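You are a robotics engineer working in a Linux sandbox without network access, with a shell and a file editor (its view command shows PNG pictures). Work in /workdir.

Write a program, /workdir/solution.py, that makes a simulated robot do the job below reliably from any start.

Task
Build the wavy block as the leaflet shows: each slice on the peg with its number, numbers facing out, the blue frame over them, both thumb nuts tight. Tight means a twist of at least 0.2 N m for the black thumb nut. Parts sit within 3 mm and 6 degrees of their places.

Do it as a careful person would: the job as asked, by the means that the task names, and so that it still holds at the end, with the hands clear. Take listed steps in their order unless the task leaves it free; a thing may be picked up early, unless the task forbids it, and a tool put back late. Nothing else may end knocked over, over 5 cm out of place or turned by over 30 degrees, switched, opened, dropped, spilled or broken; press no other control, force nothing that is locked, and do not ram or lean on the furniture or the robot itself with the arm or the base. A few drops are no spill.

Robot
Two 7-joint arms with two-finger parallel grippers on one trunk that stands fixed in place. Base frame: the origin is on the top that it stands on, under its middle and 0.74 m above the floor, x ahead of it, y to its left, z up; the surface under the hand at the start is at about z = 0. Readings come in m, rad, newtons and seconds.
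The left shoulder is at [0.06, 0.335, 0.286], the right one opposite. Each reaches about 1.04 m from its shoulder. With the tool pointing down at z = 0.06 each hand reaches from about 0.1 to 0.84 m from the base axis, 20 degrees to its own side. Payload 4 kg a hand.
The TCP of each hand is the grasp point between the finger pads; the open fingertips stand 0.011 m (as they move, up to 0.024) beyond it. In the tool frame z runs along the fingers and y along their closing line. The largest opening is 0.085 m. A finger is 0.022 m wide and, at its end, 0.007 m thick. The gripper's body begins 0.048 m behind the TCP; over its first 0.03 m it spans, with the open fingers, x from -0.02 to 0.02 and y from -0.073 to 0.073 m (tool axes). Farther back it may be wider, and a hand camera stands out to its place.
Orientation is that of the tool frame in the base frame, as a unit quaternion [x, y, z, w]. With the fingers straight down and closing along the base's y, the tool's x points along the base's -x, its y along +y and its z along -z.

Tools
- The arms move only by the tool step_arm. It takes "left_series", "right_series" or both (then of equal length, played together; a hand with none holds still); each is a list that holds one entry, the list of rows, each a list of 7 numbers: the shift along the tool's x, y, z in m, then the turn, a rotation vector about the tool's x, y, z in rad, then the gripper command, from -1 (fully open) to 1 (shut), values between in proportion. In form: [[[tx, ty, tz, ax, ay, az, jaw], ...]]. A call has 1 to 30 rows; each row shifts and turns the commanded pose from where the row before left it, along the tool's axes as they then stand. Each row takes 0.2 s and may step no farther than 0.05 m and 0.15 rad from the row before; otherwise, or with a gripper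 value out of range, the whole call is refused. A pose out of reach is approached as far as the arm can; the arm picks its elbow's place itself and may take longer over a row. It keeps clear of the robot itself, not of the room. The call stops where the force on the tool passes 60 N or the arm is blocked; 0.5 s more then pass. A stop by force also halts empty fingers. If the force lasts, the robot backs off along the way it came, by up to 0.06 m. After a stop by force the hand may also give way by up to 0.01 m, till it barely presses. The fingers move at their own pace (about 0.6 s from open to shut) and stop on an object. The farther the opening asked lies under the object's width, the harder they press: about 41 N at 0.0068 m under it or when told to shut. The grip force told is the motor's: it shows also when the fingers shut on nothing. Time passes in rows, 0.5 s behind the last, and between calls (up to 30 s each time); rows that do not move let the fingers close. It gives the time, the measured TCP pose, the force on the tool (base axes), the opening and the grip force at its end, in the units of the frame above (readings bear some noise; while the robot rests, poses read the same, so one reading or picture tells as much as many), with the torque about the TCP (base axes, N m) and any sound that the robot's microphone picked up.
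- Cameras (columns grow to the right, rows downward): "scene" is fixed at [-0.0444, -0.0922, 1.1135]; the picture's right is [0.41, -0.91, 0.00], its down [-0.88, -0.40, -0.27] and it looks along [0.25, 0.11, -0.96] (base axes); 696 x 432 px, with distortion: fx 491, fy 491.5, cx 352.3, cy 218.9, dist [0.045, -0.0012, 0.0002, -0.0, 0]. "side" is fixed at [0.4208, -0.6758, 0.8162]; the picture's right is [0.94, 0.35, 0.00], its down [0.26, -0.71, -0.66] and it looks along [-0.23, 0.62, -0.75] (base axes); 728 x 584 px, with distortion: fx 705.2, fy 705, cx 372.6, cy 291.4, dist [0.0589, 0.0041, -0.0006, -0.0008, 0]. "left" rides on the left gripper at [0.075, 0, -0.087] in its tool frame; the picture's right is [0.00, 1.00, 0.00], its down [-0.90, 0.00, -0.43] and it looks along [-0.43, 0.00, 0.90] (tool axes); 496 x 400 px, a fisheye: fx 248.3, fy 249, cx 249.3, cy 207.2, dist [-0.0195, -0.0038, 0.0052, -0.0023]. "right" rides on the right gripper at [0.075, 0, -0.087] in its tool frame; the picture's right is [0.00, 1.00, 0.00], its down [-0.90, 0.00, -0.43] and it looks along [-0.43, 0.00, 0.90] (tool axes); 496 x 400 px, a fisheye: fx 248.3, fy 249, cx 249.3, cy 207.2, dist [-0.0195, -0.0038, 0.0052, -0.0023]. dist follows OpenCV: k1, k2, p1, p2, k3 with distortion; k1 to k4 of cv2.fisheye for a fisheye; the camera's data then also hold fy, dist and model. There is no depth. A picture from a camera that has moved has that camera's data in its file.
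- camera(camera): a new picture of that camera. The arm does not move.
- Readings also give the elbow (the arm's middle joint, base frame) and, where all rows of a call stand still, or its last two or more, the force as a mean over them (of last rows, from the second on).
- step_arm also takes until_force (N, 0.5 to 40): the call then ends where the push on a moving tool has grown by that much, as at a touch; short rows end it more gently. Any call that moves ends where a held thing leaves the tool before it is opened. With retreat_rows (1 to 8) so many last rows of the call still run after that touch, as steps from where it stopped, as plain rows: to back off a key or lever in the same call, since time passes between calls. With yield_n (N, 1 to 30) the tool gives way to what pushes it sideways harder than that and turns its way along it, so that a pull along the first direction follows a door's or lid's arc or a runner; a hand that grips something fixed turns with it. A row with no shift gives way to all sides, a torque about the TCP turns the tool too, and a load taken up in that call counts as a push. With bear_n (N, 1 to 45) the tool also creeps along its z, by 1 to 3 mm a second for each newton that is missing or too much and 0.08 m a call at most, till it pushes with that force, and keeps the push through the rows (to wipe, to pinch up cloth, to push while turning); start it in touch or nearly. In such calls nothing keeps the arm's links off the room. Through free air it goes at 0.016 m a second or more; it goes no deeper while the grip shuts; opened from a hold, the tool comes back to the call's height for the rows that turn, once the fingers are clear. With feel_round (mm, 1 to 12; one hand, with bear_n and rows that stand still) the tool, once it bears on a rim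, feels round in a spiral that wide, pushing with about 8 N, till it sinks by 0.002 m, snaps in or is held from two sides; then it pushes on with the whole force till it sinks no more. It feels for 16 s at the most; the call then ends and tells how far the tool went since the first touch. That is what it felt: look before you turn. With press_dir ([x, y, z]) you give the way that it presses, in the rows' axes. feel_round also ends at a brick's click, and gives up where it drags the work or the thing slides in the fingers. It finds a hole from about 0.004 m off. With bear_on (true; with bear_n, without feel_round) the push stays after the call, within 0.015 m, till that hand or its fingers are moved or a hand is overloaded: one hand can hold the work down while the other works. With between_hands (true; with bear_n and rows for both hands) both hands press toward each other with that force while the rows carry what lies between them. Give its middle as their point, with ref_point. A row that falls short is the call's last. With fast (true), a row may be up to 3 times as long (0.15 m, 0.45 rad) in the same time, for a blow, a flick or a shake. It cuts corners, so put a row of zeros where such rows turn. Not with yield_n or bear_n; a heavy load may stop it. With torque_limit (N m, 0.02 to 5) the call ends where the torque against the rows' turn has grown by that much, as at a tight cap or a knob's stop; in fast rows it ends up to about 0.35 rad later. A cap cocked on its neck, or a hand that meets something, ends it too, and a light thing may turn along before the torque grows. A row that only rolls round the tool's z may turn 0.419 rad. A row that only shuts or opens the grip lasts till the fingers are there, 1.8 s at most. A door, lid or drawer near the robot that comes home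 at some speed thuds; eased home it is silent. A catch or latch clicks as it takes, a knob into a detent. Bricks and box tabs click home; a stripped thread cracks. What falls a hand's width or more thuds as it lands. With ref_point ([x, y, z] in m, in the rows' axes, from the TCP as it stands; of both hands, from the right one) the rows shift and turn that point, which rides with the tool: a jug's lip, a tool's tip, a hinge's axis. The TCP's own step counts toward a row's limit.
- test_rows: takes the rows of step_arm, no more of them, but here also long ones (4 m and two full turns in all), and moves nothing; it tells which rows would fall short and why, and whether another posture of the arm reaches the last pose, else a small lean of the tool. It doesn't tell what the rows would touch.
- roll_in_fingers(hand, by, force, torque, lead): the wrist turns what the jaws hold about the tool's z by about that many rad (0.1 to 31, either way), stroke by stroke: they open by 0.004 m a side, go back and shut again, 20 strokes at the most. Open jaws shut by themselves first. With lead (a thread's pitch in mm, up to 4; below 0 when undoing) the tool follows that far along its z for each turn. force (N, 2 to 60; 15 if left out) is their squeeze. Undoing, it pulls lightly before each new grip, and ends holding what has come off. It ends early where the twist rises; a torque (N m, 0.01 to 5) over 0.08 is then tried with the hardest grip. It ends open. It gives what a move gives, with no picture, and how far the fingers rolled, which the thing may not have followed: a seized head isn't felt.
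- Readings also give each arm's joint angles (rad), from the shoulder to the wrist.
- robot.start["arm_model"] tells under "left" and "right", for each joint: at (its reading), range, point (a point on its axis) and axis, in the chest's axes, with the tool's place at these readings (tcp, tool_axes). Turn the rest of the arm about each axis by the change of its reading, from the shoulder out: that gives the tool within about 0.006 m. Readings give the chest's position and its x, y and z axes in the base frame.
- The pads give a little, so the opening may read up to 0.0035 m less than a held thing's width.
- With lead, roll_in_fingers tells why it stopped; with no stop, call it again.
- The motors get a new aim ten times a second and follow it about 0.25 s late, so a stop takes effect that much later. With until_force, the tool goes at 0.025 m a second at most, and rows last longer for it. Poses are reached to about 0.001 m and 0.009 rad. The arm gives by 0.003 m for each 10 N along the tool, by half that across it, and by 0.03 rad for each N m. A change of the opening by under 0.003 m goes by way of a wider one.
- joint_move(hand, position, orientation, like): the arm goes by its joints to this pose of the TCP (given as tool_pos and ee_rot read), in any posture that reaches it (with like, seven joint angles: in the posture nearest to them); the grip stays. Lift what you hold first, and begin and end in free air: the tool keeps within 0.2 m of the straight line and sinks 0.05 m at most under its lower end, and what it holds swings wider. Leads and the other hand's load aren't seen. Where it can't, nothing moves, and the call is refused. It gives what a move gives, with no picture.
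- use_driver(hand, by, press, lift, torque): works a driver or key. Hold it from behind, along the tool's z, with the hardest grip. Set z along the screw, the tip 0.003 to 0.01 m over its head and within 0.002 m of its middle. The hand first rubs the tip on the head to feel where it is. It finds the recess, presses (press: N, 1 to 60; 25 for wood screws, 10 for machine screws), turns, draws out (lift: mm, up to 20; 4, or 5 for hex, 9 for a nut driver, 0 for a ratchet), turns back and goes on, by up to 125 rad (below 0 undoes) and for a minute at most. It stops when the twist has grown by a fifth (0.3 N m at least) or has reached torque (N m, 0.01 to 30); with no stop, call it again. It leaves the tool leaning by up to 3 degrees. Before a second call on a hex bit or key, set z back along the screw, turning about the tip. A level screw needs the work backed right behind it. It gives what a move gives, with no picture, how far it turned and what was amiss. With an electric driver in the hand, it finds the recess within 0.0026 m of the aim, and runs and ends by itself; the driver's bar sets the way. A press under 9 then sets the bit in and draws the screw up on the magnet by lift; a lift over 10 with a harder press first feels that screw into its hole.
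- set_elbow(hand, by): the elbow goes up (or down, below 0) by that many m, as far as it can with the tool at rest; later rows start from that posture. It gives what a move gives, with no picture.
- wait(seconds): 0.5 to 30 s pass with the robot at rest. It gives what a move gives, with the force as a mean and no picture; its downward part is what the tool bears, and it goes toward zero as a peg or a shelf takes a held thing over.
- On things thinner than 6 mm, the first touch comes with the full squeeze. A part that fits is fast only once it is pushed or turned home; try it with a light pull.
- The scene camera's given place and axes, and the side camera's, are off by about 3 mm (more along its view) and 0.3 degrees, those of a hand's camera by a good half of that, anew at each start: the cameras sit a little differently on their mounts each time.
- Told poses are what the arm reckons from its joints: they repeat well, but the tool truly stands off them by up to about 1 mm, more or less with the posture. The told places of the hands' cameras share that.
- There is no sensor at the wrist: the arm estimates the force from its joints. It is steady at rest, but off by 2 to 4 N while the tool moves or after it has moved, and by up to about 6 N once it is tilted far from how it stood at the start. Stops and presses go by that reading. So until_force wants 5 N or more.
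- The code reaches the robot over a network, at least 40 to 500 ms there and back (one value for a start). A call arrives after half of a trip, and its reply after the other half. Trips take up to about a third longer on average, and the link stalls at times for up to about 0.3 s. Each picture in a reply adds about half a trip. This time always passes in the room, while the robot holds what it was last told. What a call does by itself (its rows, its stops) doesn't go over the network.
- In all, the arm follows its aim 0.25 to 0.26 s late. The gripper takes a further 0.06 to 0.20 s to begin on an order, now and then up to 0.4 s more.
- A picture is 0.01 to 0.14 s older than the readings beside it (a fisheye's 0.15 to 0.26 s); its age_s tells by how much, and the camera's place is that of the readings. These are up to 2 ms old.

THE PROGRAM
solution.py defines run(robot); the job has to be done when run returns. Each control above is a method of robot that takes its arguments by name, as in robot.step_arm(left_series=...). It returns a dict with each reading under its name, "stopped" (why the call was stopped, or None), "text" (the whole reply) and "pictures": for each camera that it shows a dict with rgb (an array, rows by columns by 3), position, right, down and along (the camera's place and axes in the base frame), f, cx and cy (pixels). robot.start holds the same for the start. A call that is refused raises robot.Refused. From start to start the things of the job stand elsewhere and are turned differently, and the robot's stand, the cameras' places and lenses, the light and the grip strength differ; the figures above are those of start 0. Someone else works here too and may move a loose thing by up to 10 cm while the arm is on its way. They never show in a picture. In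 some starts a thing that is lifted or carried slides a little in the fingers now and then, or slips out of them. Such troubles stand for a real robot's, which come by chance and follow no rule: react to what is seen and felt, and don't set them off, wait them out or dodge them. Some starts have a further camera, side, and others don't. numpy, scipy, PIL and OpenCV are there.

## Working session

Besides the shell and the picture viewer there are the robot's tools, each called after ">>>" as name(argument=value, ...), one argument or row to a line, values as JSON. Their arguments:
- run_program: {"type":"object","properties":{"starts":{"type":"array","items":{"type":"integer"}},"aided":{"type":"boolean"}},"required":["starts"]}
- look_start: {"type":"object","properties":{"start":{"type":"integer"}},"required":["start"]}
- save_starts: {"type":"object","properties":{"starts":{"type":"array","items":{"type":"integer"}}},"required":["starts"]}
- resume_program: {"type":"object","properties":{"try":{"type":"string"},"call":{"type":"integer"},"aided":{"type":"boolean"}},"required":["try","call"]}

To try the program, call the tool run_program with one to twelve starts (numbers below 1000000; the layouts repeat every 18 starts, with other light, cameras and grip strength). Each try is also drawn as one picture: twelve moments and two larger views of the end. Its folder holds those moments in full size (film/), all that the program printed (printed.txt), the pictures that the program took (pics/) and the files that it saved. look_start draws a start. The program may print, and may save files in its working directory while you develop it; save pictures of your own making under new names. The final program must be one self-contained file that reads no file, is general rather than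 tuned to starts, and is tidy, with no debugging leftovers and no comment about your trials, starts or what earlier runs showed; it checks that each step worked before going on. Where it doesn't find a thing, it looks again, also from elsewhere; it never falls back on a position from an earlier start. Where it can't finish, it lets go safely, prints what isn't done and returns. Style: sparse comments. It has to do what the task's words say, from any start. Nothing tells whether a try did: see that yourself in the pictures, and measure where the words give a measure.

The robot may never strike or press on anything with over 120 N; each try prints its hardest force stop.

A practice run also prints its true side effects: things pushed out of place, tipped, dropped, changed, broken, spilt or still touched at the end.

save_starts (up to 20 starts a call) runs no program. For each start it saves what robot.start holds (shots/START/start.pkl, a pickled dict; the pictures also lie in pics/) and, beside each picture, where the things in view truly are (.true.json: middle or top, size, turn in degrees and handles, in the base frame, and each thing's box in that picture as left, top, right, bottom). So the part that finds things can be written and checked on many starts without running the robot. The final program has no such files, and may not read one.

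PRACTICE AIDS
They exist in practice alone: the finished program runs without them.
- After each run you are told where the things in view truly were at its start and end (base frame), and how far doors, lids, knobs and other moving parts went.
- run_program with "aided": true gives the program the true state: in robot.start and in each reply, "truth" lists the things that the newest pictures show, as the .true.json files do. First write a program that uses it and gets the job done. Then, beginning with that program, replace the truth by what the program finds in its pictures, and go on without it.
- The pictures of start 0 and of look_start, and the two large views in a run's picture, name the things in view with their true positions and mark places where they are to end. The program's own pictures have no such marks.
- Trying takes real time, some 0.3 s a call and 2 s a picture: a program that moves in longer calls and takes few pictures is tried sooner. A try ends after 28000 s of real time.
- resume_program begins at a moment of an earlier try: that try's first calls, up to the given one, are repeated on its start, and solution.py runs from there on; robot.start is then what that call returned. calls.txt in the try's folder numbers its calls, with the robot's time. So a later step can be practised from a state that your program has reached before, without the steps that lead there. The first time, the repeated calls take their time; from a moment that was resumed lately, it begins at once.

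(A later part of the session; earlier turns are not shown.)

```bash
cd /workdir && cat build.sh && wc -l src/*.py && cat src/a_core.py src/b_arm.py
```

```text
#!/bin/bash
# build.sh [final] | build.sh dev | build.sh exp file
cd /workdir
python3 - "$@" <<'PY'
import sys,glob
a=sys.argv[1:]
fs=sorted(glob.glob('src/[a-y]_*.py'))
if a[0] in('dev','exp'): fs+=['src/z_debug.py']
if a[0]=='exp': fs+=a[1:]
open('solution.py','w').write('\n\n'.join(open(f).read().rstrip('\n')+'\n' for f in fs))
PY
python3 -c "exec(open('solution.py').read())" && wc -l solution.py
  138 src/a_core.py
  133 src/b_arm.py
  164 src/c_shapes.py
  205 src/d_fit.py
   91 src/e_find.py
  177 src/f_scene.py
  222 src/g_rig.py
   23 src/z_debug.py
 1153 total
import functools
import itertools

import cv2
import numpy as np
from scipy import ndimage
from scipy.optimize import linear_sum_assignment
from scipy.spatial.transform import Rotation

HANDS = ("left", "right")
X, Y, Z = np.eye(3)
MM = 1e-3


def other_hand(hand):
    return HANDS[hand == "left"]


# ---------------------------------------------------------------- rigid motions

def turn(vector):
    return Rotation.from_rotvec(vector).as_matrix()


def pose(position=(0, 0, 0), axes=None):
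    T = np.eye(4)
    T[:3, 3] = position
    if axes is not None:
        T[:3, :3] = axes
    return T


def twist(six):
    return pose(six[:3], turn(six[3:]))


def untwist(T):
    return np.r_[T[:3, 3], Rotation.from_matrix(T[:3, :3]).as_rotvec()]


def inv(T):
    return pose(-T[:3, :3].T @ T[:3, 3], T[:3, :3].T)


def apply(T, points):
    return np.asarray(points, float) @ T[:3, :3].T + T[:3, 3]


def flat(x, y, yaw, z=0.0):
    return pose((x, y, z), turn(Z * yaw))


def yaw_of(T):
    return float(np.arctan2(T[1, 0], T[0, 0]))


def raised(T, height):
    return pose(Z * height) @ T


def gap(A, B):
    six = untwist(inv(A) @ B)
    return np.linalg.norm(six[:3]), np.linalg.norm(six[3:])


def wrap(angle):
    return (angle + np.pi) % (2 * np.pi) - np.pi


def unit(v):
    return v / (np.linalg.norm(v, axis=-1, keepdims=True) + 1e-12)


def tool_down(position, yaw):
    """The tool pointing down, with its x (the camera's side) toward yaw."""
    return pose(position, turn(Z * yaw) @ np.diag([1.0, -1.0, -1.0]))


HALF_TURN = flat(0, 0, np.pi)


# ---------------------------------------------------------------- cameras

class View:
    def __init__(self, picture):
        self.rgb = np.ascontiguousarray(picture["rgb"], np.uint8)
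        self.height, self.width = self.rgb.shape[:2]
        axes = np.c_[picture["right"], picture["down"], picture["along"]]
        self.told = pose(picture["position"], Rotation.from_matrix(axes).as_matrix())
        self.T = self.told
        self.focal = np.array([picture["f"], picture.get("fy", picture["f"])], float)
        self.centre = np.array([picture["cx"], picture["cy"]], float)
        self.dist = np.r_[np.ravel(picture.get("dist", [])), np.zeros(5)][:5]
        self.fisheye = picture.get("model") == "fisheye"

    @property
    def eye(self):
        return self.T[:3, 3]

    def bend(self, angle):
        k, a2 = self.dist, angle * angle
        return angle * (1 + a2 * (k[0] + a2 * (k[1] + a2 * (k[2] + a2 * k[3]))))

    def lens(self, c):
        if self.fisheye:
            r = np.hypot(c[..., 0], c[..., 1]) + 1e-12
            angle = np.minimum(np.arctan2(r, c[..., 2]), 1.45)
            xy = c[..., :2] * (self.bend(angle) / r)[..., None]
        else:
            k1, k2, p1, p2, k3 = self.dist
            x, y = np.moveaxis(np.clip(c[..., :2] / np.maximum(c[..., 2:], 1e-3), -2, 2), -1, 0)
            r2 = x * x + y * y
            scale = 1 + r2 * (k1 + r2 * (k2 + r2 * k3))
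            xy = np.stack([x * scale + 2 * p1 * x * y + p2 * (r2 + 2 * x * x),
                           y * scale + p1 * (r2 + 2 * y * y) + 2 * p2 * x * y], -1)
        return xy * self.focal + self.centre

    def project(self, points):
        return self.lens((np.asarray(points, float) - self.eye) @ self.T[:3, :3])

    def rays(self, pixels):
        pixels = np.asarray(pixels, float)
        xy = (pixels - self.centre) / self.focal
        if self.fisheye:
            r = np.linalg.norm(xy, axis=-1, keepdims=True) + 1e-12
            angle = r.copy()
            for _ in range(6):
                angle = np.minimum(angle + r - self.bend(angle), 1.45)
            c = np.concatenate([xy / r * np.sin(angle), np.cos(angle)], -1)
        else:
            c = np.concatenate([xy, np.ones_like(xy[..., :1])], -1)
            for _ in range(8):
                c[..., :2] += (pixels - self.lens(c)) / self.focal
        return unit(c) @ self.T[:3, :3].T

    def on_level(self, pixels, height):
        d = self.rays(pixels)
        return self.eye + d * ((height - self.eye[2]) / np.minimum(d[..., 2:], -1e-3))
# ---------------------------------------------------------------- arms

CAMERA_IN_TOOL = pose((0.075, 0, -0.0876), Rotation.from_matrix(
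    np.c_[[0, 1, 0], [-0.903, 0, -0.4296], [-0.4296, 0, 0.903]]).as_matrix())
WIDEST = 0.085


def finger_reach(opening):
    """How far the fingertips stand beyond the TCP."""
    return np.sqrt(0.0571 ** 2 - (opening / 2 - 0.0049) ** 2) - 0.032


def hand_balls(opening):
    """The hand as rows of x, y, z, radius in the tool frame."""
    tip, half = finger_reach(opening), opening / 2
    balls = [(0, 0, -0.068, 0.021), (0, 0, -0.112, 0.044), (0, 0, -0.165, 0.042), (0, 0, -0.215, 0.04),
             (0, 0, -0.262, 0.042), (0.081, 0, -0.099, 0.025), (0.055, 0, -0.16, 0.024)]
    for s in (-1, 1):
        for x in (-0.0075, 0, 0.0075):
            balls += [(x, s * (half + 0.0037), tip - 0.004, 0.004), (x, s * (half + 0.0045), tip - 0.011, 0.0045)]
        for x in (-0.005, 0.005):
            balls += [(x, s * (half + 0.007), tip - 0.021, 0.007), (x, s * (half + 0.009), tip - 0.032, 0.009)]
        balls += [(0, s * (half + 0.014), tip - 0.047, 0.016), (0, s * (0.6 * half + 0.029), -0.066, 0.02),
                  (0, s * 0.025, -0.069, 0.021), (0, s * 0.045, -0.092, 0.024), (0.052, s * 0.03, -0.16, 0.022),
                  (0, s * 0.015, -0.31, 0.047)]
    return np.array(balls)


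def spin(axis, angles):
    K = np.cross(np.eye(3), axis)
    angles = np.asarray(angles)[..., None, None]
    return np.eye(3) + np.sin(angles) * K + (1 - np.cos(angles)) * (K @ K)


class Arm:
    def __init__(self, model, chest):
        points, axes = np.array(model["point"], float), unit(np.array(model["axis"], float))
        tool = pose(model["tcp"], np.array(model["tool_axes"]).T)
        for i, angle in enumerate(model["at"]):
            back = pose(points[i]) @ pose(axes=turn(-axes[i] * angle)) @ pose(-points[i])
            points[i + 1:], axes[i + 1:] = apply(back, points[i + 1:]), axes[i + 1:] @ back[:3, :3].T
            tool = back @ tool
        self.points, self.axes = points + chest, np.round(axes)
        self.signs = self.axes.sum(1)
        self.tool = pose(tool[:3, 3] + chest, np.round(tool[:3, :3]))
        self.range = np.array(model["range"], float)
        self.shoulder = self.points[1]
        self.upper = self.points[3, 2] - self.points[1, 2]
        self.fore = self.points[5, 2] - self.points[3, 2]
        self.wrist = self.tool[2, 3] - self.points[5, 2]

    def forward(self, q):
        """Tool poses and the places of the joints for rows of joint angles."""
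        q = np.atleast_2d(q)
        R, t = np.tile(np.eye(3), (len(q), 1, 1)), np.zeros((len(q), 3))
        joints = []
        for i, point in enumerate(self.points):
            joints.append(R @ point + t)
            R = R @ spin(self.axes[i], q[:, i])
            t = joints[-1] - R @ point
        T = np.tile(np.eye(4), (len(q), 1, 1))
        T[:, :3, :3], T[:, :3, 3] = R @ self.tool[:3, :3], R @ self.tool[:3, 3] + t
        return T, np.stack(joints, 1)

    def inverse(self, T, swivel=0.0, flip=False):
        """Elbow-up joint angles for rows of tool poses, and how far each is inside the arm's limits."""
        T = np.reshape(T, (-1, 4, 4))
        wrist = T[:, :3, 3] - T[:, :3, 2] * self.wrist
        aim, q = wrist - self.shoulder, np.zeros((len(T), 7))
        q[:, 2] = swivel * self.signs[2]
        for _ in range(4):
            bend = ((aim ** 2).sum(1) - self.upper ** 2 - self.fore ** 2) / (2 * self.upper * self.fore)
            q[:, 3] = np.arccos(np.clip(bend, -1, 1))
            out = self.fore * np.sin(q[:, 3])
            vx, vy, vz = out * np.cos(q[:, 2]), out * np.sin(q[:, 2]), self.upper + self.fore * np.cos(q[:, 3])
            slope = np.arccos(np.clip(aim[:, 2] / np.hypot(vx, vz), -1, 1))
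            q[:, 1] = slope - np.arctan2(vx, vz)
            q[:, 0] = wrap(np.arctan2(aim[:, 1], aim[:, 0]) - np.arctan2(vy, np.hypot(vx, vz) * np.sin(slope)))
            reached, joints = self.forward(q * self.signs)
            miss = wrist - joints[:, 5]
            aim = aim + miss
        W = self.tool[:3, :3] @ reached[:, :3, :3].transpose(0, 2, 1) @ T[:, :3, :3] @ self.tool[:3, :3].T
        side = np.where(flip, -1.0, 1.0)
        q[:, 5] = side * np.arccos(np.clip(W[:, 2, 2], -1, 1))
        q[:, 4] = np.arctan2(side * W[:, 1, 2], side * W[:, 0, 2])
        q[:, 6] = np.arctan2(side * W[:, 2, 1], -side * W[:, 2, 0])
        q = q * self.signs
        return q, np.where(np.linalg.norm(miss, axis=1) < 0.001, self.slack(q), -1.0)

    def slack(self, q):
        room = np.minimum(q - self.range[:, 0], self.range[:, 1] - q)
        return np.minimum(room.min(-1), q[..., 3] - 0.3)

    def balls(self, q, opening, load=None):
        """Centres and radii of balls that cover the forearm, the hand and its load; the upper arm's come first."""
        T, joints = self.forward(q)
        part = np.linspace(0, 1, 8)[:, None]
        upper = joints[:, 1:2] * (1 - part) + joints[:, 3:4] * part
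        fore = joints[:, 3:4] * (1 - part[1:]) + joints[:, 5:6] * part[1:]
        hand = hand_balls(opening) if load is None else np.r_[hand_balls(opening), load]
        centres = hand[:, :3] @ T[:, :3, :3].transpose(0, 2, 1) + T[:, None, :3, 3]
        return np.concatenate([upper, fore, centres], 1), np.r_[np.full(8, 0.058), np.full(7, 0.05), hand[:, 3]]


UPPER_BALLS, ARM_BALLS = 8, 15


# ---------------------------------------------------------------- distances

def box_distance(points, T, boxes):
    local = (points - T[:3, 3]) @ T[:3, :3]
    out = np.abs(local[..., None, :] - boxes.mean(1)) - (boxes[:, 1] - boxes[:, 0]) / 2
    return (np.linalg.norm(np.maximum(out, 0), axis=-1) + np.minimum(out.max(-1), 0)).min(-1)


def rod_distance(points, a, b, radius):
    way = np.subtract(b, a)
    part = np.clip((points - a) @ way / (way @ way), 0, 1)
    return np.linalg.norm(points - a - part[..., None] * way, axis=-1) - radius


def ball_distance(points, centres, radii):
    squares = (points ** 2).sum(-1)[..., None] - 2 * points @ np.swapaxes(centres, -1, -2)
    return (np.sqrt(np.maximum(squares + (centres ** 2).sum(-1)[..., None, :], 0)) - radii).min(-1)


MAST_FOOT = np.array([[(-0.115, -0.03, 0.06), (0.078, 0.03, 0.108)]])
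ROBOT_RODS = [((0, 0, -0.01), (0, 0, 0.03), 0.05), ((0, 0, 0.1), (-0.15, 0, 1.0), 0.022),
              ((0.06, 0.33, 0), (0.06, 0.33, 0.286), 0.05), ((0.06, -0.33, 0), (0.06, -0.33, 0.286), 0.05)]


def stand_distance(points):
    return np.min([box_distance(points, np.eye(4), MAST_FOOT)] + [rod_distance(points, *rod) for rod in ROBOT_RODS], axis=0)
```

```bash
cd /workdir && cat src/c_shapes.py src/d_fit.py
```

```text
# ---------------------------------------------------------------- the parts, in mm in their own frames

PITCH, STUD, STUD_TOP, PEG_TOP, FOOT, PLATE_TOP = 18.6, 114.1, 30.0, 8.4, 8.0, 11.5
FRAME_HEIGHT, NUT_HEIGHT, NUT_RADIUS, NUT_BOSS, NUT_HOLE = 13.6, 15.0, 12.8, 5.0, 3.3
# Height of each slice's top at its left edge, middle and right edge: on the numbered end, then on the far end.
SLICE_TOPS = {1: ((50.2, 45.5, 41.7), (47.0, 43.1, 40.9)), 2: ((41.5, 40.4, 41.9), (41.0, 41.7, 44.8)),
              3: ((42.2, 46.6, 52.0), (45.0, 50.3, 57.0)), 4: ((52.5, 58.0, 62.0), (57.8, 64.2, 68.3)),
              5: ((62.2, 63.6, 62.5), (68.4, 69.7, 68.1)), 6: ((62.3, 59.2, 55.1), (67.9, 63.6, 58.1)),
              7: ((54.8, 51.2, 49.4), (57.6, 52.6, 48.9)), 8: ((49.3, 50.0, 53.3), (48.6, 47.6, 49.7))}


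class Shape:
    """Points along a part's edges, with the faces that meet there, and the boxes that make up its bulk."""

    def __init__(self, colour, margin, anchor):
        """The search for it steps by the margin and starts from the anchor, a point that shows its colour."""
        self.colour, self.margin, self.anchor = colour, margin * MM, np.array(anchor) * MM
        self.rows, self.boxes = [], []

    def curve(self, points, face_a, face_b, weight=1.0, polarity=0, outer=True):
        points = np.asarray(points, float)
        count = len(points) - 1
        faces = [np.broadcast_to(unit(np.asarray(f, float)), (count, 3)) for f in (face_a, face_b)]
        self.rows.append(np.c_[(points[1:] + points[:-1]) / 2 * MM, unit(np.diff(points, axis=0)), *faces,
                               np.tile([weight, polarity, outer], (count, 1))])

    def line(self, a, b, face_a, face_b, count, **how):
        self.curve(np.linspace(a, b, count + 3)[1:-1], face_a, face_b, **how)

    def ring(self, centre, radius, face, outward=1, count=20, **how):
        angle = np.linspace(0, 2 * np.pi, count + 1)
        spokes = np.c_[np.cos(angle), np.sin(angle), 0 * angle]
        side = unit(spokes[1:] + spokes[:-1])
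        self.curve(centre + radius / np.cos(np.pi / count) * spokes, face if face is not None else side,
                   outward * side, **how)

    def outline(self, low, high, z, face, counts, outward=1, sides=range(4), **how):
        corners = [(low[0], low[1], z), (high[0], low[1], z), (high[0], high[1], z), (low[0], high[1], z)]
        for i in sides:
            side = outward * (-Y, X, Y, -X)[i]
            self.line(corners[i], corners[(i + 1) % 4], side if face is None else face, side, counts[i % 2], **how)

    def solid(self, low, high):
        self.boxes.append((np.array(low) * MM, np.array(high) * MM))

    def done(self, hull=None):
        rows = np.concatenate(self.rows)
        self.points, self.along, self.face_a, self.face_b = (rows[:, i:i + 3] for i in (0, 3, 6, 9))
        self.weight, self.polarity, outer = rows[:, 12], rows[:, 13], np.flatnonzero(rows[:, 14])
        self.outer = outer[np.unique(np.linspace(0, len(outer) - 1, 56).astype(int))]
        self.boxes = np.array(self.boxes)
        self.hull = self.boxes if hull is None else np.array(hull) * MM
        self.low, self.high = self.hull[:, 0].min(0), self.hull[:, 1].max(0)
        self.middle, self.radius = (self.low + self.high) / 2, np.linalg.norm(self.high - self.low) / 2
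        balls = []
        for low, high in self.hull:
            cell = (high - low) / np.ceil((high - low) / 0.0185)
            centres = itertools.product(*(np.arange(a + c / 2, b, c) for a, b, c in zip(low, high, cell)))
            balls += [(*centre, 0.42 * np.linalg.norm(cell)) for centre in centres]
        self.balls = np.array(balls)
        return self


def plate_shape():
    """Origin in the middle of the top, x toward peg 8, the labels on the side of -y."""
    s = Shape("dark", 11, (0, -20, 0))
    s.outline((-155.1, -60.1), (155.1, 60.1), 0, Z, (40, 16), weight=0.5)
    s.outline((-155.1, -60.1), (155.1, 60.1), -10.6, None, (30, 12), weight=0.25)
    s.solid((-155, -60, -PLATE_TOP), (155, 60, 0))
    for x in (np.arange(8) - 3.5) * PITCH:
        for sides, weight in (((0, 2), 1.0), ((1, 3), 0.5)):
            s.outline((x - 7.45, -56.55), (x + 7.45, -41.5), 0.8, Z, (4, 3), sides=sides, weight=weight,
                      polarity=1, outer=False)
        s.outline((x - 3.5, 1.4), (x + 3.5, 14.6), PEG_TOP, Z, (2, 4), weight=0.4, outer=False)
        s.solid((x - 3.5, 1.4, 0), (x + 3.5, 14.6, PEG_TOP))
    for x in (-STUD, STUD):
        s.ring((x, 0, 7.75), 8.9, Z, outer=False)
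        s.solid((x - 3, -3, 0), (x + 3, 3, STUD_TOP))
        s.solid((x - 6.3, -6.3, 0), (x + 6.3, 6.3, 7.7))
    return s.done()


def frame_shape():
    s = Shape("blue", 4, (0, 32, 7))
    for z, face, weight in ((FRAME_HEIGHT, Z, 1.0), (0.3, -Z, 0.5)):
        s.outline((-85.1, -37.8), (85.1, 37.8), z, face, (30, 0), sides=(0, 2), weight=weight)
        s.outline((-75.6, -27.2), (75.6, 27.2), z, face, (26, 10), outward=-1, weight=weight)
        for k in (-1, 1):
            s.line((k * 130, -16, z), (k * 130, 16, z), face, k * X, 8, weight=weight)
            s.ring((k * STUD, 0, z), 3.6, face, outward=-1, count=12, weight=float(z > 1), outer=False)
            for j in (-1, 1):
                s.line((k * 85.1, j * 16, z), (k * 85.1, j * 37.8, z), face, k * X, 5, weight=weight)
                s.line((k * 85.1, j * 16, z), (k * 130, j * 16, z), face, j * Y, 8, weight=weight)
    for k in (-1, 1):
        for a, b in (((-85.1, k * 27.2), (85.1, k * 37.8)), ((k * 75.6, -37.8), (k * 85.1, 37.8)),
                     ((k * 84, -16), (k * 130, 16))):
            s.solid((*np.minimum(a, b), 0.3), (*np.maximum(a, b), FRAME_HEIGHT))
    return s.done()


def nut_shape():
    s = Shape("dull", 3, (0, 0, 10))
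    s.ring((0, 0, NUT_HEIGHT), NUT_RADIUS - 0.2, Z, count=36)
    s.ring((0, 0, NUT_HEIGHT), NUT_HOLE, Z, outward=-1, count=12, outer=False)
    s.ring((0, 0, NUT_BOSS), NUT_RADIUS - 0.2, -Z, count=36, weight=0.5)
    for a, b in ((11.4, 4.7), (8.7, 8.7), (4.7, 11.4)):
        s.solid((-a, -b, NUT_BOSS), (a, b, NUT_HEIGHT))
    return s.done([((-12.5, -12.5, 0), (12.5, 12.5, NUT_HEIGHT))])


def slice_shape(number):
    """Origin in the middle of the bottom, x toward the next slice, the number on the side of -y."""
    s = Shape("pale", 4, (0, 0, 25))
    x = np.linspace(-9, 9, 8)
    curves = [np.polyfit([-9, 0, 9], heights, 2) for heights in SLICE_TOPS[number]]
    tops = {-1: np.polyval(curves[0], x), 1: np.polyval(curves[1], x)}
    rise = (tops[1] - tops[-1]) / 52
    for j in (-1, 1):
        slope = np.diff(tops[j]) / np.diff(x)
        s.curve(np.c_[x, np.full(8, j * 26), tops[j]], np.c_[-slope, -rise[1:], np.ones(7)], j * Y)
        for k, end in ((-1, 0), (1, -1)):
            s.line((k * 9, j * 26, FOOT), (k * 9, j * 26, tops[j][end]), k * X, j * Y, 12)
            s.line((k * 9, j * 34.1, 0), (k * 9, j * 34.1, FOOT), k * X, j * Y, 2)
            for z, face in ((FOOT - 0.3, Z), (0, -Z)):
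                s.line((k * 9, j * 26, z), (k * 9, j * 34.1, z), face, k * X, 2)
        for z, face in ((FOOT - 0.3, Z), (0, -Z)):
            s.line((-9, j * 34.1, z), (9, j * 34.1, z), face, j * Y, 5)
    for k, end in ((-1, 0), (1, -1)):
        slope = np.diff(tops[-1] + tops[1])[end] / np.diff(x)[end] / 2
        s.line((k * 9, -26, tops[-1][end]), (k * 9, 26, tops[1][end]), (-slope, -rise[end], 1), k * X, 14)
        s.line((k * 9, -26, 0), (k * 9, 26, 0), -Z, k * X, 16)
    feet = (-9, -34.1, 0), (9, 34.1, FOOT - 0.3)
    s.solid(*feet)
    for a, b in ((0, 2), (2, 5), (5, 7)):
        s.solid((x[a], -26, 0), (x[b], 26, min(tops[-1][a:b + 1].min(), tops[1][a:b + 1].min())))

    def top(x, y):
        return np.c_[x, y, np.polyval(curves[0], x) * (26 - y) / 52 + np.polyval(curves[1], x) * (26 + y) / 52] * MM

    x = np.linspace(-6.5, 6.5, 9)
    s.red_line = top(x, 15.1 * np.sin(2 * np.pi * (x + (number - 4.5) * PITCH) / 56.1 + 0.6))
    s.roof = top(*np.array(list(itertools.product((-5, 0, 5), np.linspace(-22, 22, 9)))).T)
    return s.done([feet, ((-9, -26, 0), (9, 26, np.max(SLICE_TOPS[number])))])


def leaflet_shape():
    """Origin in the middle of the board's lower edge, y up along its face."""
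    s = Shape("pale", 12, (0, 20, 0))
    s.outline((-210, 0), (210, 297), 0, Z, (24, 20), sides=(0, 1, 3))
    s.solid((-210, 0, -4), (210, 297, 0))
    return s.done()


def spool_shape():
    s = Shape("dull", 12, (60, 0, 65))
    s.ring((0, 0, 65), 100, Z, count=48)
    for a, b in ((100, 41), (75, 75), (41, 100)):
        s.solid((-a, -b, 0), (a, b, 66))
    return s.done()


PLATE, FRAME, NUT, LEAFLET, SPOOL = plate_shape(), frame_shape(), nut_shape(), leaflet_shape(), spool_shape()
SLICES = {number: slice_shape(number) for number in SLICE_TOPS}
LEAFLET_LEAN = pose((0, 0, 0.002), turn(X * 1.09))
# ---------------------------------------------------------------- fitting a part's edges to pictures

GAMMA = 2.2


def behind_boxes(eye, points, boxes, grow, beyond=False):
    """Whether the sight line from the eye to each point, or on beyond it, passes through one of the boxes."""
    way = (points - eye)[:, None, None]
    hits = (np.stack([boxes[:, 0] - grow, boxes[:, 1] + grow], 1) - eye) / np.where(np.abs(way) < 1e-9, 1e-9, way)
    enter, leave = hits.min(2).max(-1), hits.max(2).min(-1)
    return ((enter < leave) & (leave > 0) & ((enter < 1) | beyond)).any(1)


def behind_balls(eye, points, balls):
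    way = points - eye
    length = np.linalg.norm(way, axis=1, keepdims=True)
    to_ball = balls[:, :3] - eye
    ahead = (way / length) @ to_ball.T
    along = np.clip(ahead, 0, length)
    return ((to_ball ** 2).sum(1) - 2 * along * ahead + along ** 2 < balls[:, 3] ** 2).any(1)


def ramp(value, low, high):
    return np.clip((value - low) / (high - low), 0, 1)


def colour_maps(rgb):
    """How much each pixel looks like each kind of thing, judged against the green table."""
    red, green, blue = np.moveaxis(np.log(cv2.GaussianBlur(rgb.astype(np.float32), (0, 0), 0.7) + 8), 2, 0)
    tones = np.stack([green - (red + blue) / 2, blue - red, (red + green + blue) / 3])
    table = (tones[0] > 0.12) & (tones[2] > 3.7)
    usual = np.median(tones[:, table], axis=1) if table.sum() > 2000 else np.array([0.19, 0.05, 4.6])
    greenness, blueness, light = tones - usual.astype(np.float32)[:, None, None]
    maps = {"blue": ramp(blueness, 0.2, 0.35), "red": red - green}
    greenness += 0.5 * np.minimum(blueness, 0) + 0.12 * np.clip(light, 0, 0.25)
    maps["table"] = ramp(greenness, -0.095, -0.055) * (1 - maps["blue"]) * (blueness > -0.3)
    other = (1 - maps["table"]) * (1 - maps["blue"])
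    maps["pale"], maps["dark"] = other * ramp(light, -0.95, -0.7), other * ramp(-light, 0.1, 0.35)
    maps["dull"] = other * ramp(-light, -0.1, 0.1)
    return maps


def box_rim(boxes):
    """Points along the twelve edges of each box."""
    steps = np.array([p for p in itertools.product(np.linspace(0, 1, 5), repeat=3) if np.isin(p, (0, 1)).sum() > 1])
    return boxes[:, :1] + steps * (boxes[:, 1:] - boxes[:, :1])


class Picture(View):
    def __init__(self, picture, balls, hand=None):
        super().__init__(picture)
        self.hand, self.tool = hand, self.told @ inv(CAMERA_IN_TOOL)
        self.balls = balls[np.linalg.norm(balls[:, :3] - self.eye, axis=1) > balls[:, 3] + 0.002]
        self.light = cv2.GaussianBlur((self.rgb.astype(np.float32) / 255) ** GAMMA, (0, 0), 0.6)
        self.colours = colour_maps(self.rgb)

    def pixel_size(self, point):
        return np.linalg.norm(point - self.eye) / self.focal[0]

    def cover(self, area, rims):
        for rim in rims:
            if (unit(rim - self.eye) @ self.T[:3, 2]).max() > 0.5:
                cv2.fillConvexPoly(area, cv2.convexHull(np.round(self.project(rim)).astype(np.int32)), 0)
        return area

    def past_robot(self):
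        area = np.zeros((self.height, self.width), np.uint8)
        area[3:-3, 3:-3] = 1
        if self.fisheye:
            area &= cv2.circle(0 * area, tuple(self.centre.astype(int).tolist()), int(self.focal[0] * 0.97), 1, -1)
        way = self.balls[:, :3] - self.eye
        far, radius = np.linalg.norm(way, axis=1), self.balls[:, 3]
        across = unit(np.cross(way, (0.1, 0.7, 0.7)))
        angle = np.linspace(0, 2 * np.pi, 12, endpoint=False)[:, None, None]
        spokes = np.cos(angle) * across + np.sin(angle) * np.cross(unit(way), across)
        rims = self.balls[:, :3] + spokes * (radius * far / np.sqrt(far ** 2 - radius ** 2))[:, None]
        return self.cover(area, rims.swapaxes(0, 1))

    def open_area(self, others=()):
        """1 where neither the robot nor one of the other things stands in the picture."""
        area = self.past_robot.copy()
        for shape, T in others:
            grow = 0.001 + self.pixel_size(T[:3, 3]) * (1.5 if self.hand else 3)
            self.cover(area, apply(T, box_rim(shape.hull + [[-grow], [grow]])))
        return area

    def sample(self, image, points):
        uv = np.clip(np.round(self.project(points)), 0, [self.width - 1, self.height - 1]).astype(int)
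        return image[uv[..., 1], uv[..., 0]]

    def shows(self, points, others=()):
        uv = self.project(points)
        ahead = unit(points - self.eye) @ self.T[:3, 2]
        seen = (uv > 4).all(1) & (uv < [self.width - 5, self.height - 5]).all(1) & (ahead > 0.56)
        seen &= ~behind_balls(self.eye, points, self.balls)
        for shape, T in others:
            back = inv(T)
            seen &= ~behind_boxes(apply(back, self.eye), apply(back, points), shape.hull, 0.001)
        return seen

    def edges(self, shape, T, reach, others=()):
        """Looks across each visible edge point of the shape for the nearest strong step in the picture."""
        eye = apply(inv(T), self.eye)
        sight = unit(eye - shape.points)
        a, b = (sight * shape.face_a).sum(1), (sight * shape.face_b).sum(1)
        seen = (np.maximum(a, b) > 0.08) & ~behind_boxes(eye, shape.points, shape.boxes, -0.0004)
        seen &= self.shows(apply(T, shape.points), others)
        index = np.flatnonzero(seen & (shape.weight > 0))
        points = shape.points[index]
        if not len(index):
            return Edges(self, index, points, *np.zeros((2, 0, 2)), *np.zeros((3, 0)))
        uv = self.project(apply(T, points))
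        along = unit(self.project(apply(T, points + 1e-4 * shape.along[index])) - uv)
        normal = np.c_[along[:, 1], -along[:, 0]]
        steps = np.arange(-reach - 1.5, reach + 1.6, 0.5)
        profile = 0
        for side in (-1.0, 0.0, 1.0):
            at = (uv[:, None] + steps[:, None] * normal[:, None] + side * along[:, None]).astype(np.float32)
            profile = profile + cv2.remap(self.light, at[..., 0], at[..., 1], cv2.INTER_CUBIC,
                                          borderMode=cv2.BORDER_REPLICATE) / 3
        slope, steps = (profile[:, 3:] - profile[:, :-3]) / 1.5, (steps[3:] + steps[:-3]) / 2
        level = (profile[:, 3:] + profile[:, :-3]) / 2 + 0.1 ** GAMMA
        grey = slope.mean(2)
        tint = slope - level * (grey / level.mean(2))[..., None]
        strength = np.sqrt(grey ** 2 + 4 * (tint ** 2).sum(2))
        strength[grey * shape.polarity[index, None] < 0] = 0
        gain = 180 / GAMMA * np.maximum(level.mean(2), 1e-3) ** (0.5 / GAMMA - 1)
        middle = strength[:, 1:-1]
        peaks = (middle >= strength[:, :-2]) & (middle > strength[:, 2:])
        liking = peaks * np.sqrt(np.minimum(middle * gain[:, 1:-1], 40)) * np.exp(-0.5 * (steps[1:-1] / (0.7 * reach)) ** 2)
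        best, row = liking.argmax(1), np.arange(len(index))
        before, at, after = (strength[row, best + i] for i in range(3))
        offset = steps[best + 1] + 0.25 * (before - after) / np.minimum(before - 2 * at + after, -1e-9)
        found = np.clip((at * gain[row, best + 1] - 2.0) / 6, 0, 1) * (liking[row, best] > 0)
        offset = np.where(found > 0, offset, 0)
        return Edges(self, index, points, normal, uv + offset[:, None] * normal, found, shape.weight[index], offset)


class Edges:
    def __init__(self, picture, index, points, normal, pixels, found, weight, offset):
        self.picture, self.index, self.points, self.normal, self.pixels = picture, index, points, normal, pixels
        self.found, self.weight, self.offset = found, weight, offset

    def miss(self, T):
        return ((self.picture.project(apply(T, self.points)) - self.pixels) * self.normal).sum(1)


def descend(residuals, weights, tolerance, start, spread, rounds=2):
    """Robust Gauss-Newton steps; each unknown is drawn toward zero with the given spread."""
    x = start
    for _ in range(rounds):
        r = residuals(x)
        J = np.array([(residuals(x + step) - r) / 1e-5 for step in 1e-5 * np.eye(len(x))])
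        w = weights / (1 + (r / tolerance) ** 2) ** 2
        x = x - np.linalg.solve((J * w) @ J.T + np.diag(spread ** -2.0), (J * w) @ r + x / spread ** 2)
    return x


def support(edges, T):
    """The share of the visible edge points that lie on an edge of the picture, and how many there are."""
    weight = sum(e.weight.sum() for e in edges)
    hits = sum((e.weight * e.found * np.exp(-(e.miss(T) / 0.9) ** 2)).sum() for e in edges)
    return hits / (weight + 3), weight


ON_TABLE = np.array([0.02, 0.02, 0.0006, 0.006, 0.006, 0.3])
ANYHOW = np.array([0.01, 0.01, 0.01, 0.2, 0.2, 0.2])


def fit(shape, T, pictures, spread, reaches=(5, 3, 2, 1.5), others=(), axes=None):
    """The pose near T at which the shape's edges lie best on the pictures, with its support."""
    anchor = pose(apply(T, shape.middle), axes)
    local, x = inv(anchor) @ T, np.zeros(6)
    for reach in reaches:
        edges = [p.edges(shape, T, reach, others) for p in pictures]

        def residuals(y):
            moved = anchor @ twist(y) @ local
            return np.concatenate([e.miss(moved) for e in edges])

        x = descend(residuals, np.concatenate([e.found * e.weight for e in edges]), 0.4 * reach, x, spread)
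        T = anchor @ twist(x) @ local
    return T, *support(edges, T)


def fit_mount(T, pictures, others):
    """The plate's pose and the hand camera's true seat on its mount, from pictures taken at several turns."""
    x, start = np.zeros(12), T
    spread = np.array([0.01, 0.01, 0.0002, 0.001, 0.001, 0.05, 0.002, 0.002, 0.002, 0.002, 0.002, 0.002])

    def place(y):
        for p in pictures:
            p.T = p.told @ twist(y[6:])
        return start @ twist(y[:6])

    for reach in (7, 5, 3, 2, 1.5, 1.5):
        edges = [p.edges(PLATE, place(x), reach, others) for p in pictures]

        def residuals(y):
            moved = place(y)
            return np.concatenate([e.miss(moved) for e in edges])

        x = descend(residuals, np.concatenate([e.found * e.weight for e in edges]), 0.4 * reach, x, spread)
    return place(x), twist(x[6:]), support(edges, place(x))[0]
```

```bash
cd /workdir && cat src/e_find.py src/f_scene.py
```

```text
# ---------------------------------------------------------------- finding a part in a picture

class Search:
    """Compares the outline that a shape would have with the area of its colour in one picture."""

    def __init__(self, picture, colour, others):
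        self.picture, self.others = picture, others
        self.area = picture.open_area(others)
        self.layers = np.dstack([picture.colours[colour] * self.area, self.area])
        self.random = np.random.default_rng(0)

    def scores(self, shape, T, margin, alike=True):
        """For rows of poses: how well the colour fills the outline and ends there, and the share of it in view."""
        points, a, b = (rows[shape.outer] for rows in (shape.points, shape.face_a, shape.face_b))
        step = margin * (a + b) * np.resize([0.5, 1.3, 0.9], len(points))[:, None]
        R, place = T[:, :3, :3], T[:, None, :3, 3]
        eyes = (self.picture.eye - place) @ R
        if alike:
            eyes = eyes.mean(0, keepdims=True)
        rim = (((eyes - points) * a).sum(-1) > 0) != (((eyes - points) * b).sum(-1) > 0)
        if alike:
            rim &= ~behind_boxes(eyes[0, 0], points + 0.2 * step, shape.boxes, 0.0, beyond=True)
        inner, outer = (self.picture.sample(self.layers, (points + k * step) @ R.swapaxes(1, 2) + place) for k in (-1, 1))
        both = rim * inner[..., 1] * outer[..., 1]
        filled = inner[..., 0].sum(1) / (0.8 * inner[..., 1].sum(1) + 0.2 * len(points))
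        ends = (both * (inner[..., 0] - outer[..., 0])).sum(1) / (0.7 * both.sum(1) + 0.3 * rim.sum(1) + 1e-6)
        return (filled + ends) / 2, inner[..., 1].mean(1)

    def seeds(self, level, spacing, radius, bounds):
        rows, columns = np.nonzero(self.layers[::2, ::2, 0] > 0.5)
        points = self.picture.on_level(2 * np.c_[columns, rows], level)[:, :2]
        points = np.unique(np.round(points[((points > bounds[0]) & (points < bounds[1])).all(1)] / spacing), axis=0)
        points = np.c_[points * spacing, np.full(len(points), level)]
        around = self.picture.sample(self.layers, points[:, None] + radius * spin(Z, np.arange(12) * np.pi / 6) @ X)
        return points[(around[..., 1] - around[..., 0]).sum(1) > 2.5]

    def guesses(self, shape, rest, yaws, bounds):
        """Rough poses, with their scores, of the shape resting in the given way."""
        anchor = apply(rest, shape.anchor)
        seeds = self.seeds(anchor[2], 1.5 * shape.margin, shape.radius + 0.01, bounds)
        turns = np.array([flat(0, 0, yaw) @ pose(-anchor) @ rest for yaw in yaws])
        T = np.tile(turns, (len(seeds), 1, 1))
        T[:, :3, 3] += np.repeat(seeds, len(turns), axis=0)
        parts = [self.scores(shape, T[i:i + 2000], shape.margin, False)[0] for i in range(0, len(T), 2000)]
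        return T, np.concatenate([*parts, []])

    def score(self, shape, T):
        margin = np.clip(1.5 * self.picture.pixel_size(T[:3, 3]), 0.0015, shape.margin)
        return [value[0] for value in self.scores(shape, T[None], margin)]

    def polish(self, shape, T):
        finest = np.clip(1.5 * self.picture.pixel_size(T[:3, 3]), 0.0015, shape.margin)
        middle, centre = apply(T, shape.middle), np.zeros(3)
        spread = 1.3 * shape.margin * np.array([1, 1, 0 if shape is NUT else 1.3 / shape.radius])

        def moved(moves):
            tries = np.tile(np.eye(4), (len(moves), 1, 1))
            tries[:, :3, :3] = spin(Z, moves[:, 2])
            tries[:, :3, 3] = middle + moves * (1, 1, 0) - tries[:, :3, :3] @ middle
            return tries @ T

        for width in np.linspace(shape.margin, finest, 6):
            moves = centre + spread * self.random.normal(size=(100, 3))
            best = moves[np.argsort(self.scores(shape, moved(moves), width)[0])[-10:]]
            centre, spread = best.mean(0), 0.35 * spread + 0.8 * best.std(0)
        return moved(centre[None])[0]


def patch(picture, image, T, half, step):
    """The picture as it lies on the square of the given size round the origin of T's xy plane."""
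    line = np.arange(-half, half + step / 2, step)
    uv = picture.project(apply(T, line[:, None, None] * X + line[:, None] * Y)).astype(np.float32)
    return line, cv2.remap(image, uv[..., 0], uv[..., 1], cv2.INTER_LINEAR, borderMode=cv2.BORDER_REPLICATE)


def find_hole(picture, T, reach):
    """Where the nut's hole lies in the plane of its top, as a shift from T, and how clearly it shows."""
    shade = np.log(picture.rgb.astype(np.float32).mean(2) + 5)
    line, image = patch(picture, shade, T @ pose(Z * NUT_HEIGHT * MM), max(reach) + 0.006, 0.0002)
    radius = 0.2 * np.hypot(*np.mgrid[-30:31, -30:31])
    hole, top = radius < NUT_HOLE - 0.2, (radius > NUT_HOLE + 0.4) & (radius < 6)
    contrast = cv2.filter2D(image, -1, (top / top.sum() - hole / hole.sum()).astype(np.float32))
    contrast[(np.abs(line)[:, None] > reach[0]) | (np.abs(line) > reach[1])] = -1
    i, j = np.unravel_index(contrast.argmax(), contrast.shape)
    return np.array([line[i], line[j], 0]), contrast[i, j]


def red_line_match(picture, shape, T):
    uv = picture.project(apply(T, np.r_[shape.red_line, shape.roof])).astype(np.float32)
    red = cv2.remap(picture.colours["red"], uv[None, :, 0], uv[None, :, 1], cv2.INTER_LINEAR)[0]
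    return ramp(red[:len(shape.red_line)].mean() - np.median(red[len(shape.red_line):]), 0, 0.3)
# ---------------------------------------------------------------- what stands where

def steps(count, span=2 * np.pi):
    return np.arange(count) * span / count


ON_SIDE = [pose((0, 0, 0.009), turn(Y * side * np.pi / 2)) for side in (1, -1)]
WANTED = {"plate": 1, "leaflet": 1, "frame": 1, "nut": 2, "slice": 8}
FIXED = ("plate", "leaflet", "spool")
# For each kind: the shapes to look for, each with the way that it rests and the turns to try.
SOUGHT = {"plate": [(PLATE, pose(Z * PLATE_TOP * MM), steps(18, np.pi))],
          "leaflet": [(LEAFLET, LEAFLET_LEAN, -np.pi / 2 + 0.08 * np.arange(-8, 9))],
          "spool": [(SPOOL, np.eye(4), steps(6))],
          "frame": [(FRAME, np.eye(4), steps(72))],
          "slice": [(SLICES[number], np.eye(4), steps(12, np.pi)) for number in (2, 7, 5)],
          "nut": [(NUT, np.eye(4), [0])]}
SOUGHT_FALLEN = {"slice": [(SLICES[number], ON_SIDE[0], steps(24)) for number in (2, 7, 5)]}


class Thing:
    def __init__(self, kind, shape, T):
        self.kind, self.shape, self.T = kind, shape, T
        self.blur = np.inf
        self.hand = self.grip = self.home = self.number = None
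        self.votes = np.zeros((len(SLICES), 2))

    @property
    def middle(self):
        return apply(self.T, self.shape.middle)

    @property
    def loose(self):
        return self.kind not in FIXED and self.hand is None and self.home is None


class Scene:
    def __init__(self):
        self.things = []
        self.table = np.array([(0.0, -0.3), (0.4, 0.3)])
        self.fallen = False

    def of(self, kind):
        return [thing for thing in self.things if thing.kind == kind]

    def others(self, *skip):
        return [(thing.shape, thing.T) for thing in self.things if thing not in skip]

    def missing(self):
        return [kind for kind, count in WANTED.items() if len(self.of(kind)) < count]

    def see(self, picture, focus=None):
        """Follows the known things in a new picture, drops those that are gone and adds new ones."""
        self.measure_table(picture)
        for thing in sorted(self.things, key=lambda t: np.linalg.norm(t.middle - picture.eye)):
            if thing.hand is None and thing.home is None:
                self.follow(thing, picture, thing is focus)
        for kind in SOUGHT:
            if kind not in FIXED or len(self.of(kind)) < WANTED.get(kind, 2):
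                self.discover(kind, SOUGHT[kind], picture)
        for kind in SOUGHT_FALLEN:
            if self.fallen and kind in self.missing():
                self.discover(kind, SOUGHT_FALLEN[kind], picture)
        self.number_slices()

    def measure_table(self, picture):
        green = (picture.colours["table"] > 0.5) & (picture.rgb[..., 1] > 50) & (picture.past_robot > 0)
        rows, columns = np.nonzero(cv2.erode(green.astype(np.uint8), np.ones((7, 7)))[::4, ::4])
        points = picture.on_level(4 * np.c_[columns, rows], 0)
        points = points[np.linalg.norm(points - picture.eye, axis=1) < 2.5 * picture.eye[2], :2]
        if len(points) > 200:
            low, high = np.percentile(points, [0.1, 99.9], axis=0)
            self.table = np.array([np.minimum(low, self.table[0]), np.maximum(high, self.table[1])])

    def examine(self, thing, search):
        """The best pose near the known one, with its support; for a slice also a score for each number and direction."""
        picture, choices = search.picture, np.full(thing.votes.shape, -1.0)
        shapes = {0: thing.shape} if thing.kind != "slice" else {n - 1: SLICES[n] for n in self.open_numbers()}
        results = {}
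        for i, shape in shapes.items():
            rough = search.polish(shape, thing.T)
            for flipped in range(2 if thing.kind in ("slice", "plate") else 1):
                T, edges, _ = fit(shape, rough @ HALF_TURN if flipped else rough, [picture], spread_for(shape),
                                  (4, 2.5, 1.5), search.others)
                outline = search.score(shape, T)[0]
                choices[i, flipped] = edges + 0.5 * outline
                if thing.kind == "slice":
                    choices[i, flipped] += 0.5 * red_line_match(picture, shape, T)
                    T = T @ HALF_TURN if flipped else T
                results[i, flipped] = shape, T, edges, outline
        return *results[np.unravel_index(choices.argmax(), choices.shape)], choices - choices.max()

    def update(self, thing, picture, shape, T, share, choices):
        blur = picture.pixel_size(T[:3, 3]) / share
        if choices is not None:
            thing.votes += choices * min((0.0015 / blur) ** 2, 4)
        if blur < 1.3 * thing.blur or gap(thing.T, T)[0] > 0.004 + 3 * blur:
            thing.shape, thing.T, thing.blur = shape, T, blur

    def follow(self, thing, picture, focus):
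        search = Search(picture, thing.shape.colour, self.others(thing))
        outline, share = search.score(thing.shape, thing.T)
        blur = picture.pixel_size(thing.T[:3, 3]) / max(share, 0.01)
        if thing.kind in FIXED and blur > 0.9 * thing.blur or share < 0.5 and not focus:
            return
        if outline > 0.7 and blur > 1.3 * thing.blur and not focus:
            return
        if focus:
            thing.blur, share = np.inf, max(share, 0.5)
        shape, choices = thing.shape, None
        T, edges, _ = fit(shape, thing.T, [picture], spread_for(shape), (4, 2.5, 1.5), search.others)
        if edges < 0.7 or focus or thing.kind == "slice" and self.doubt(thing) > 0:
            shape, T, edges, outline, choices = self.examine(thing, search)
        if edges > least_support(thing.kind) and outline > 0.3:
            self.update(thing, picture, shape, T, share, choices)
        elif thing.loose and (focus or outline < 0.45 and share > 0.6):
            self.things.remove(thing)

    def discover(self, kind, sought, picture):
        search = Search(picture, sought[0][0].colour, self.others())
        guesses = []
        for shape, rest, yaws in sought:
            T, scores = search.guesses(shape, rest, yaws, self.table + [[0.01], [-0.01]])
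            guesses += [(scores[i], shape, T[i]) for i in np.argsort(-scores)[:600] if scores[i] > 0.55]
        tried = []
        for _, shape, T in sorted(guesses, key=lambda guess: -guess[0]):
            thing = Thing(kind, shape, T)
            if len(tried) > 16 or kind in FIXED and len(self.of(kind)) == WANTED.get(kind, 2):
                break
            if any(np.linalg.norm(thing.middle - place) < 5 * shape.margin for place in tried):
                continue
            if search.scores(shape, T[None], shape.margin)[0][0] < 0.5:
                continue
            tried.append(thing.middle)
            shape, thing.T, edges, outline, choices = self.examine(thing, search)
            share = search.score(shape, thing.T)[1]
            if edges > least_support(kind) + 0.1 and outline > 0.55 and share > 0.4 and self.has_room(thing):
                self.update(thing, picture, shape, thing.T, share, choices)
                self.things.append(thing)
                search = Search(picture, shape.colour, self.others())

    def has_room(self, thing):
        points = apply(thing.T, thing.shape.balls[:, :3])
        low = points[points[:, 2] < 0.07]
        if ((low[:, :2] < self.table[0]) | (low[:, :2] > self.table[1] + 0.02)).any() or stand_distance(points).min() < 0:
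            return False
        return all(box_distance(points, T, shape.hull).min() > 0 for shape, T in self.others(thing))

    # Which slice is which

    def open_numbers(self):
        return [n for n in SLICES if not any(t.number == n and not t.loose for t in self.of("slice"))] or list(SLICES)

    def doubt(self, thing):
        """Above zero while a slice's number or direction is not yet certain."""
        votes = np.sort(thing.votes[np.array(self.open_numbers()) - 1], axis=None)
        return 0.6 - (votes[-1] - votes[-2])

    def number_slices(self):
        slices, numbers = [t for t in self.of("slice") if t.loose], np.array(self.open_numbers())
        if not slices:
            return
        cost = np.array([t.votes.max() - t.votes.max(1)[numbers - 1] + 30 * t.blur for t in slices])
        for thing in slices:
            thing.number = None
        for i, j in zip(*linear_sum_assignment(cost)):
            thing = slices[i]
            thing.number, thing.shape = int(numbers[j]), SLICES[numbers[j]]
            if thing.votes[thing.number - 1].argmax():
                thing.T, thing.votes = thing.T @ HALF_TURN, thing.votes[:, ::-1].copy()


def spread_for(shape):
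    return ON_TABLE * (1, 1, 1, 1, 1, 0.001 if shape in (NUT, SPOOL) else 1)


def least_support(kind):
    return 0.25 if kind == "nut" else 0.48
```

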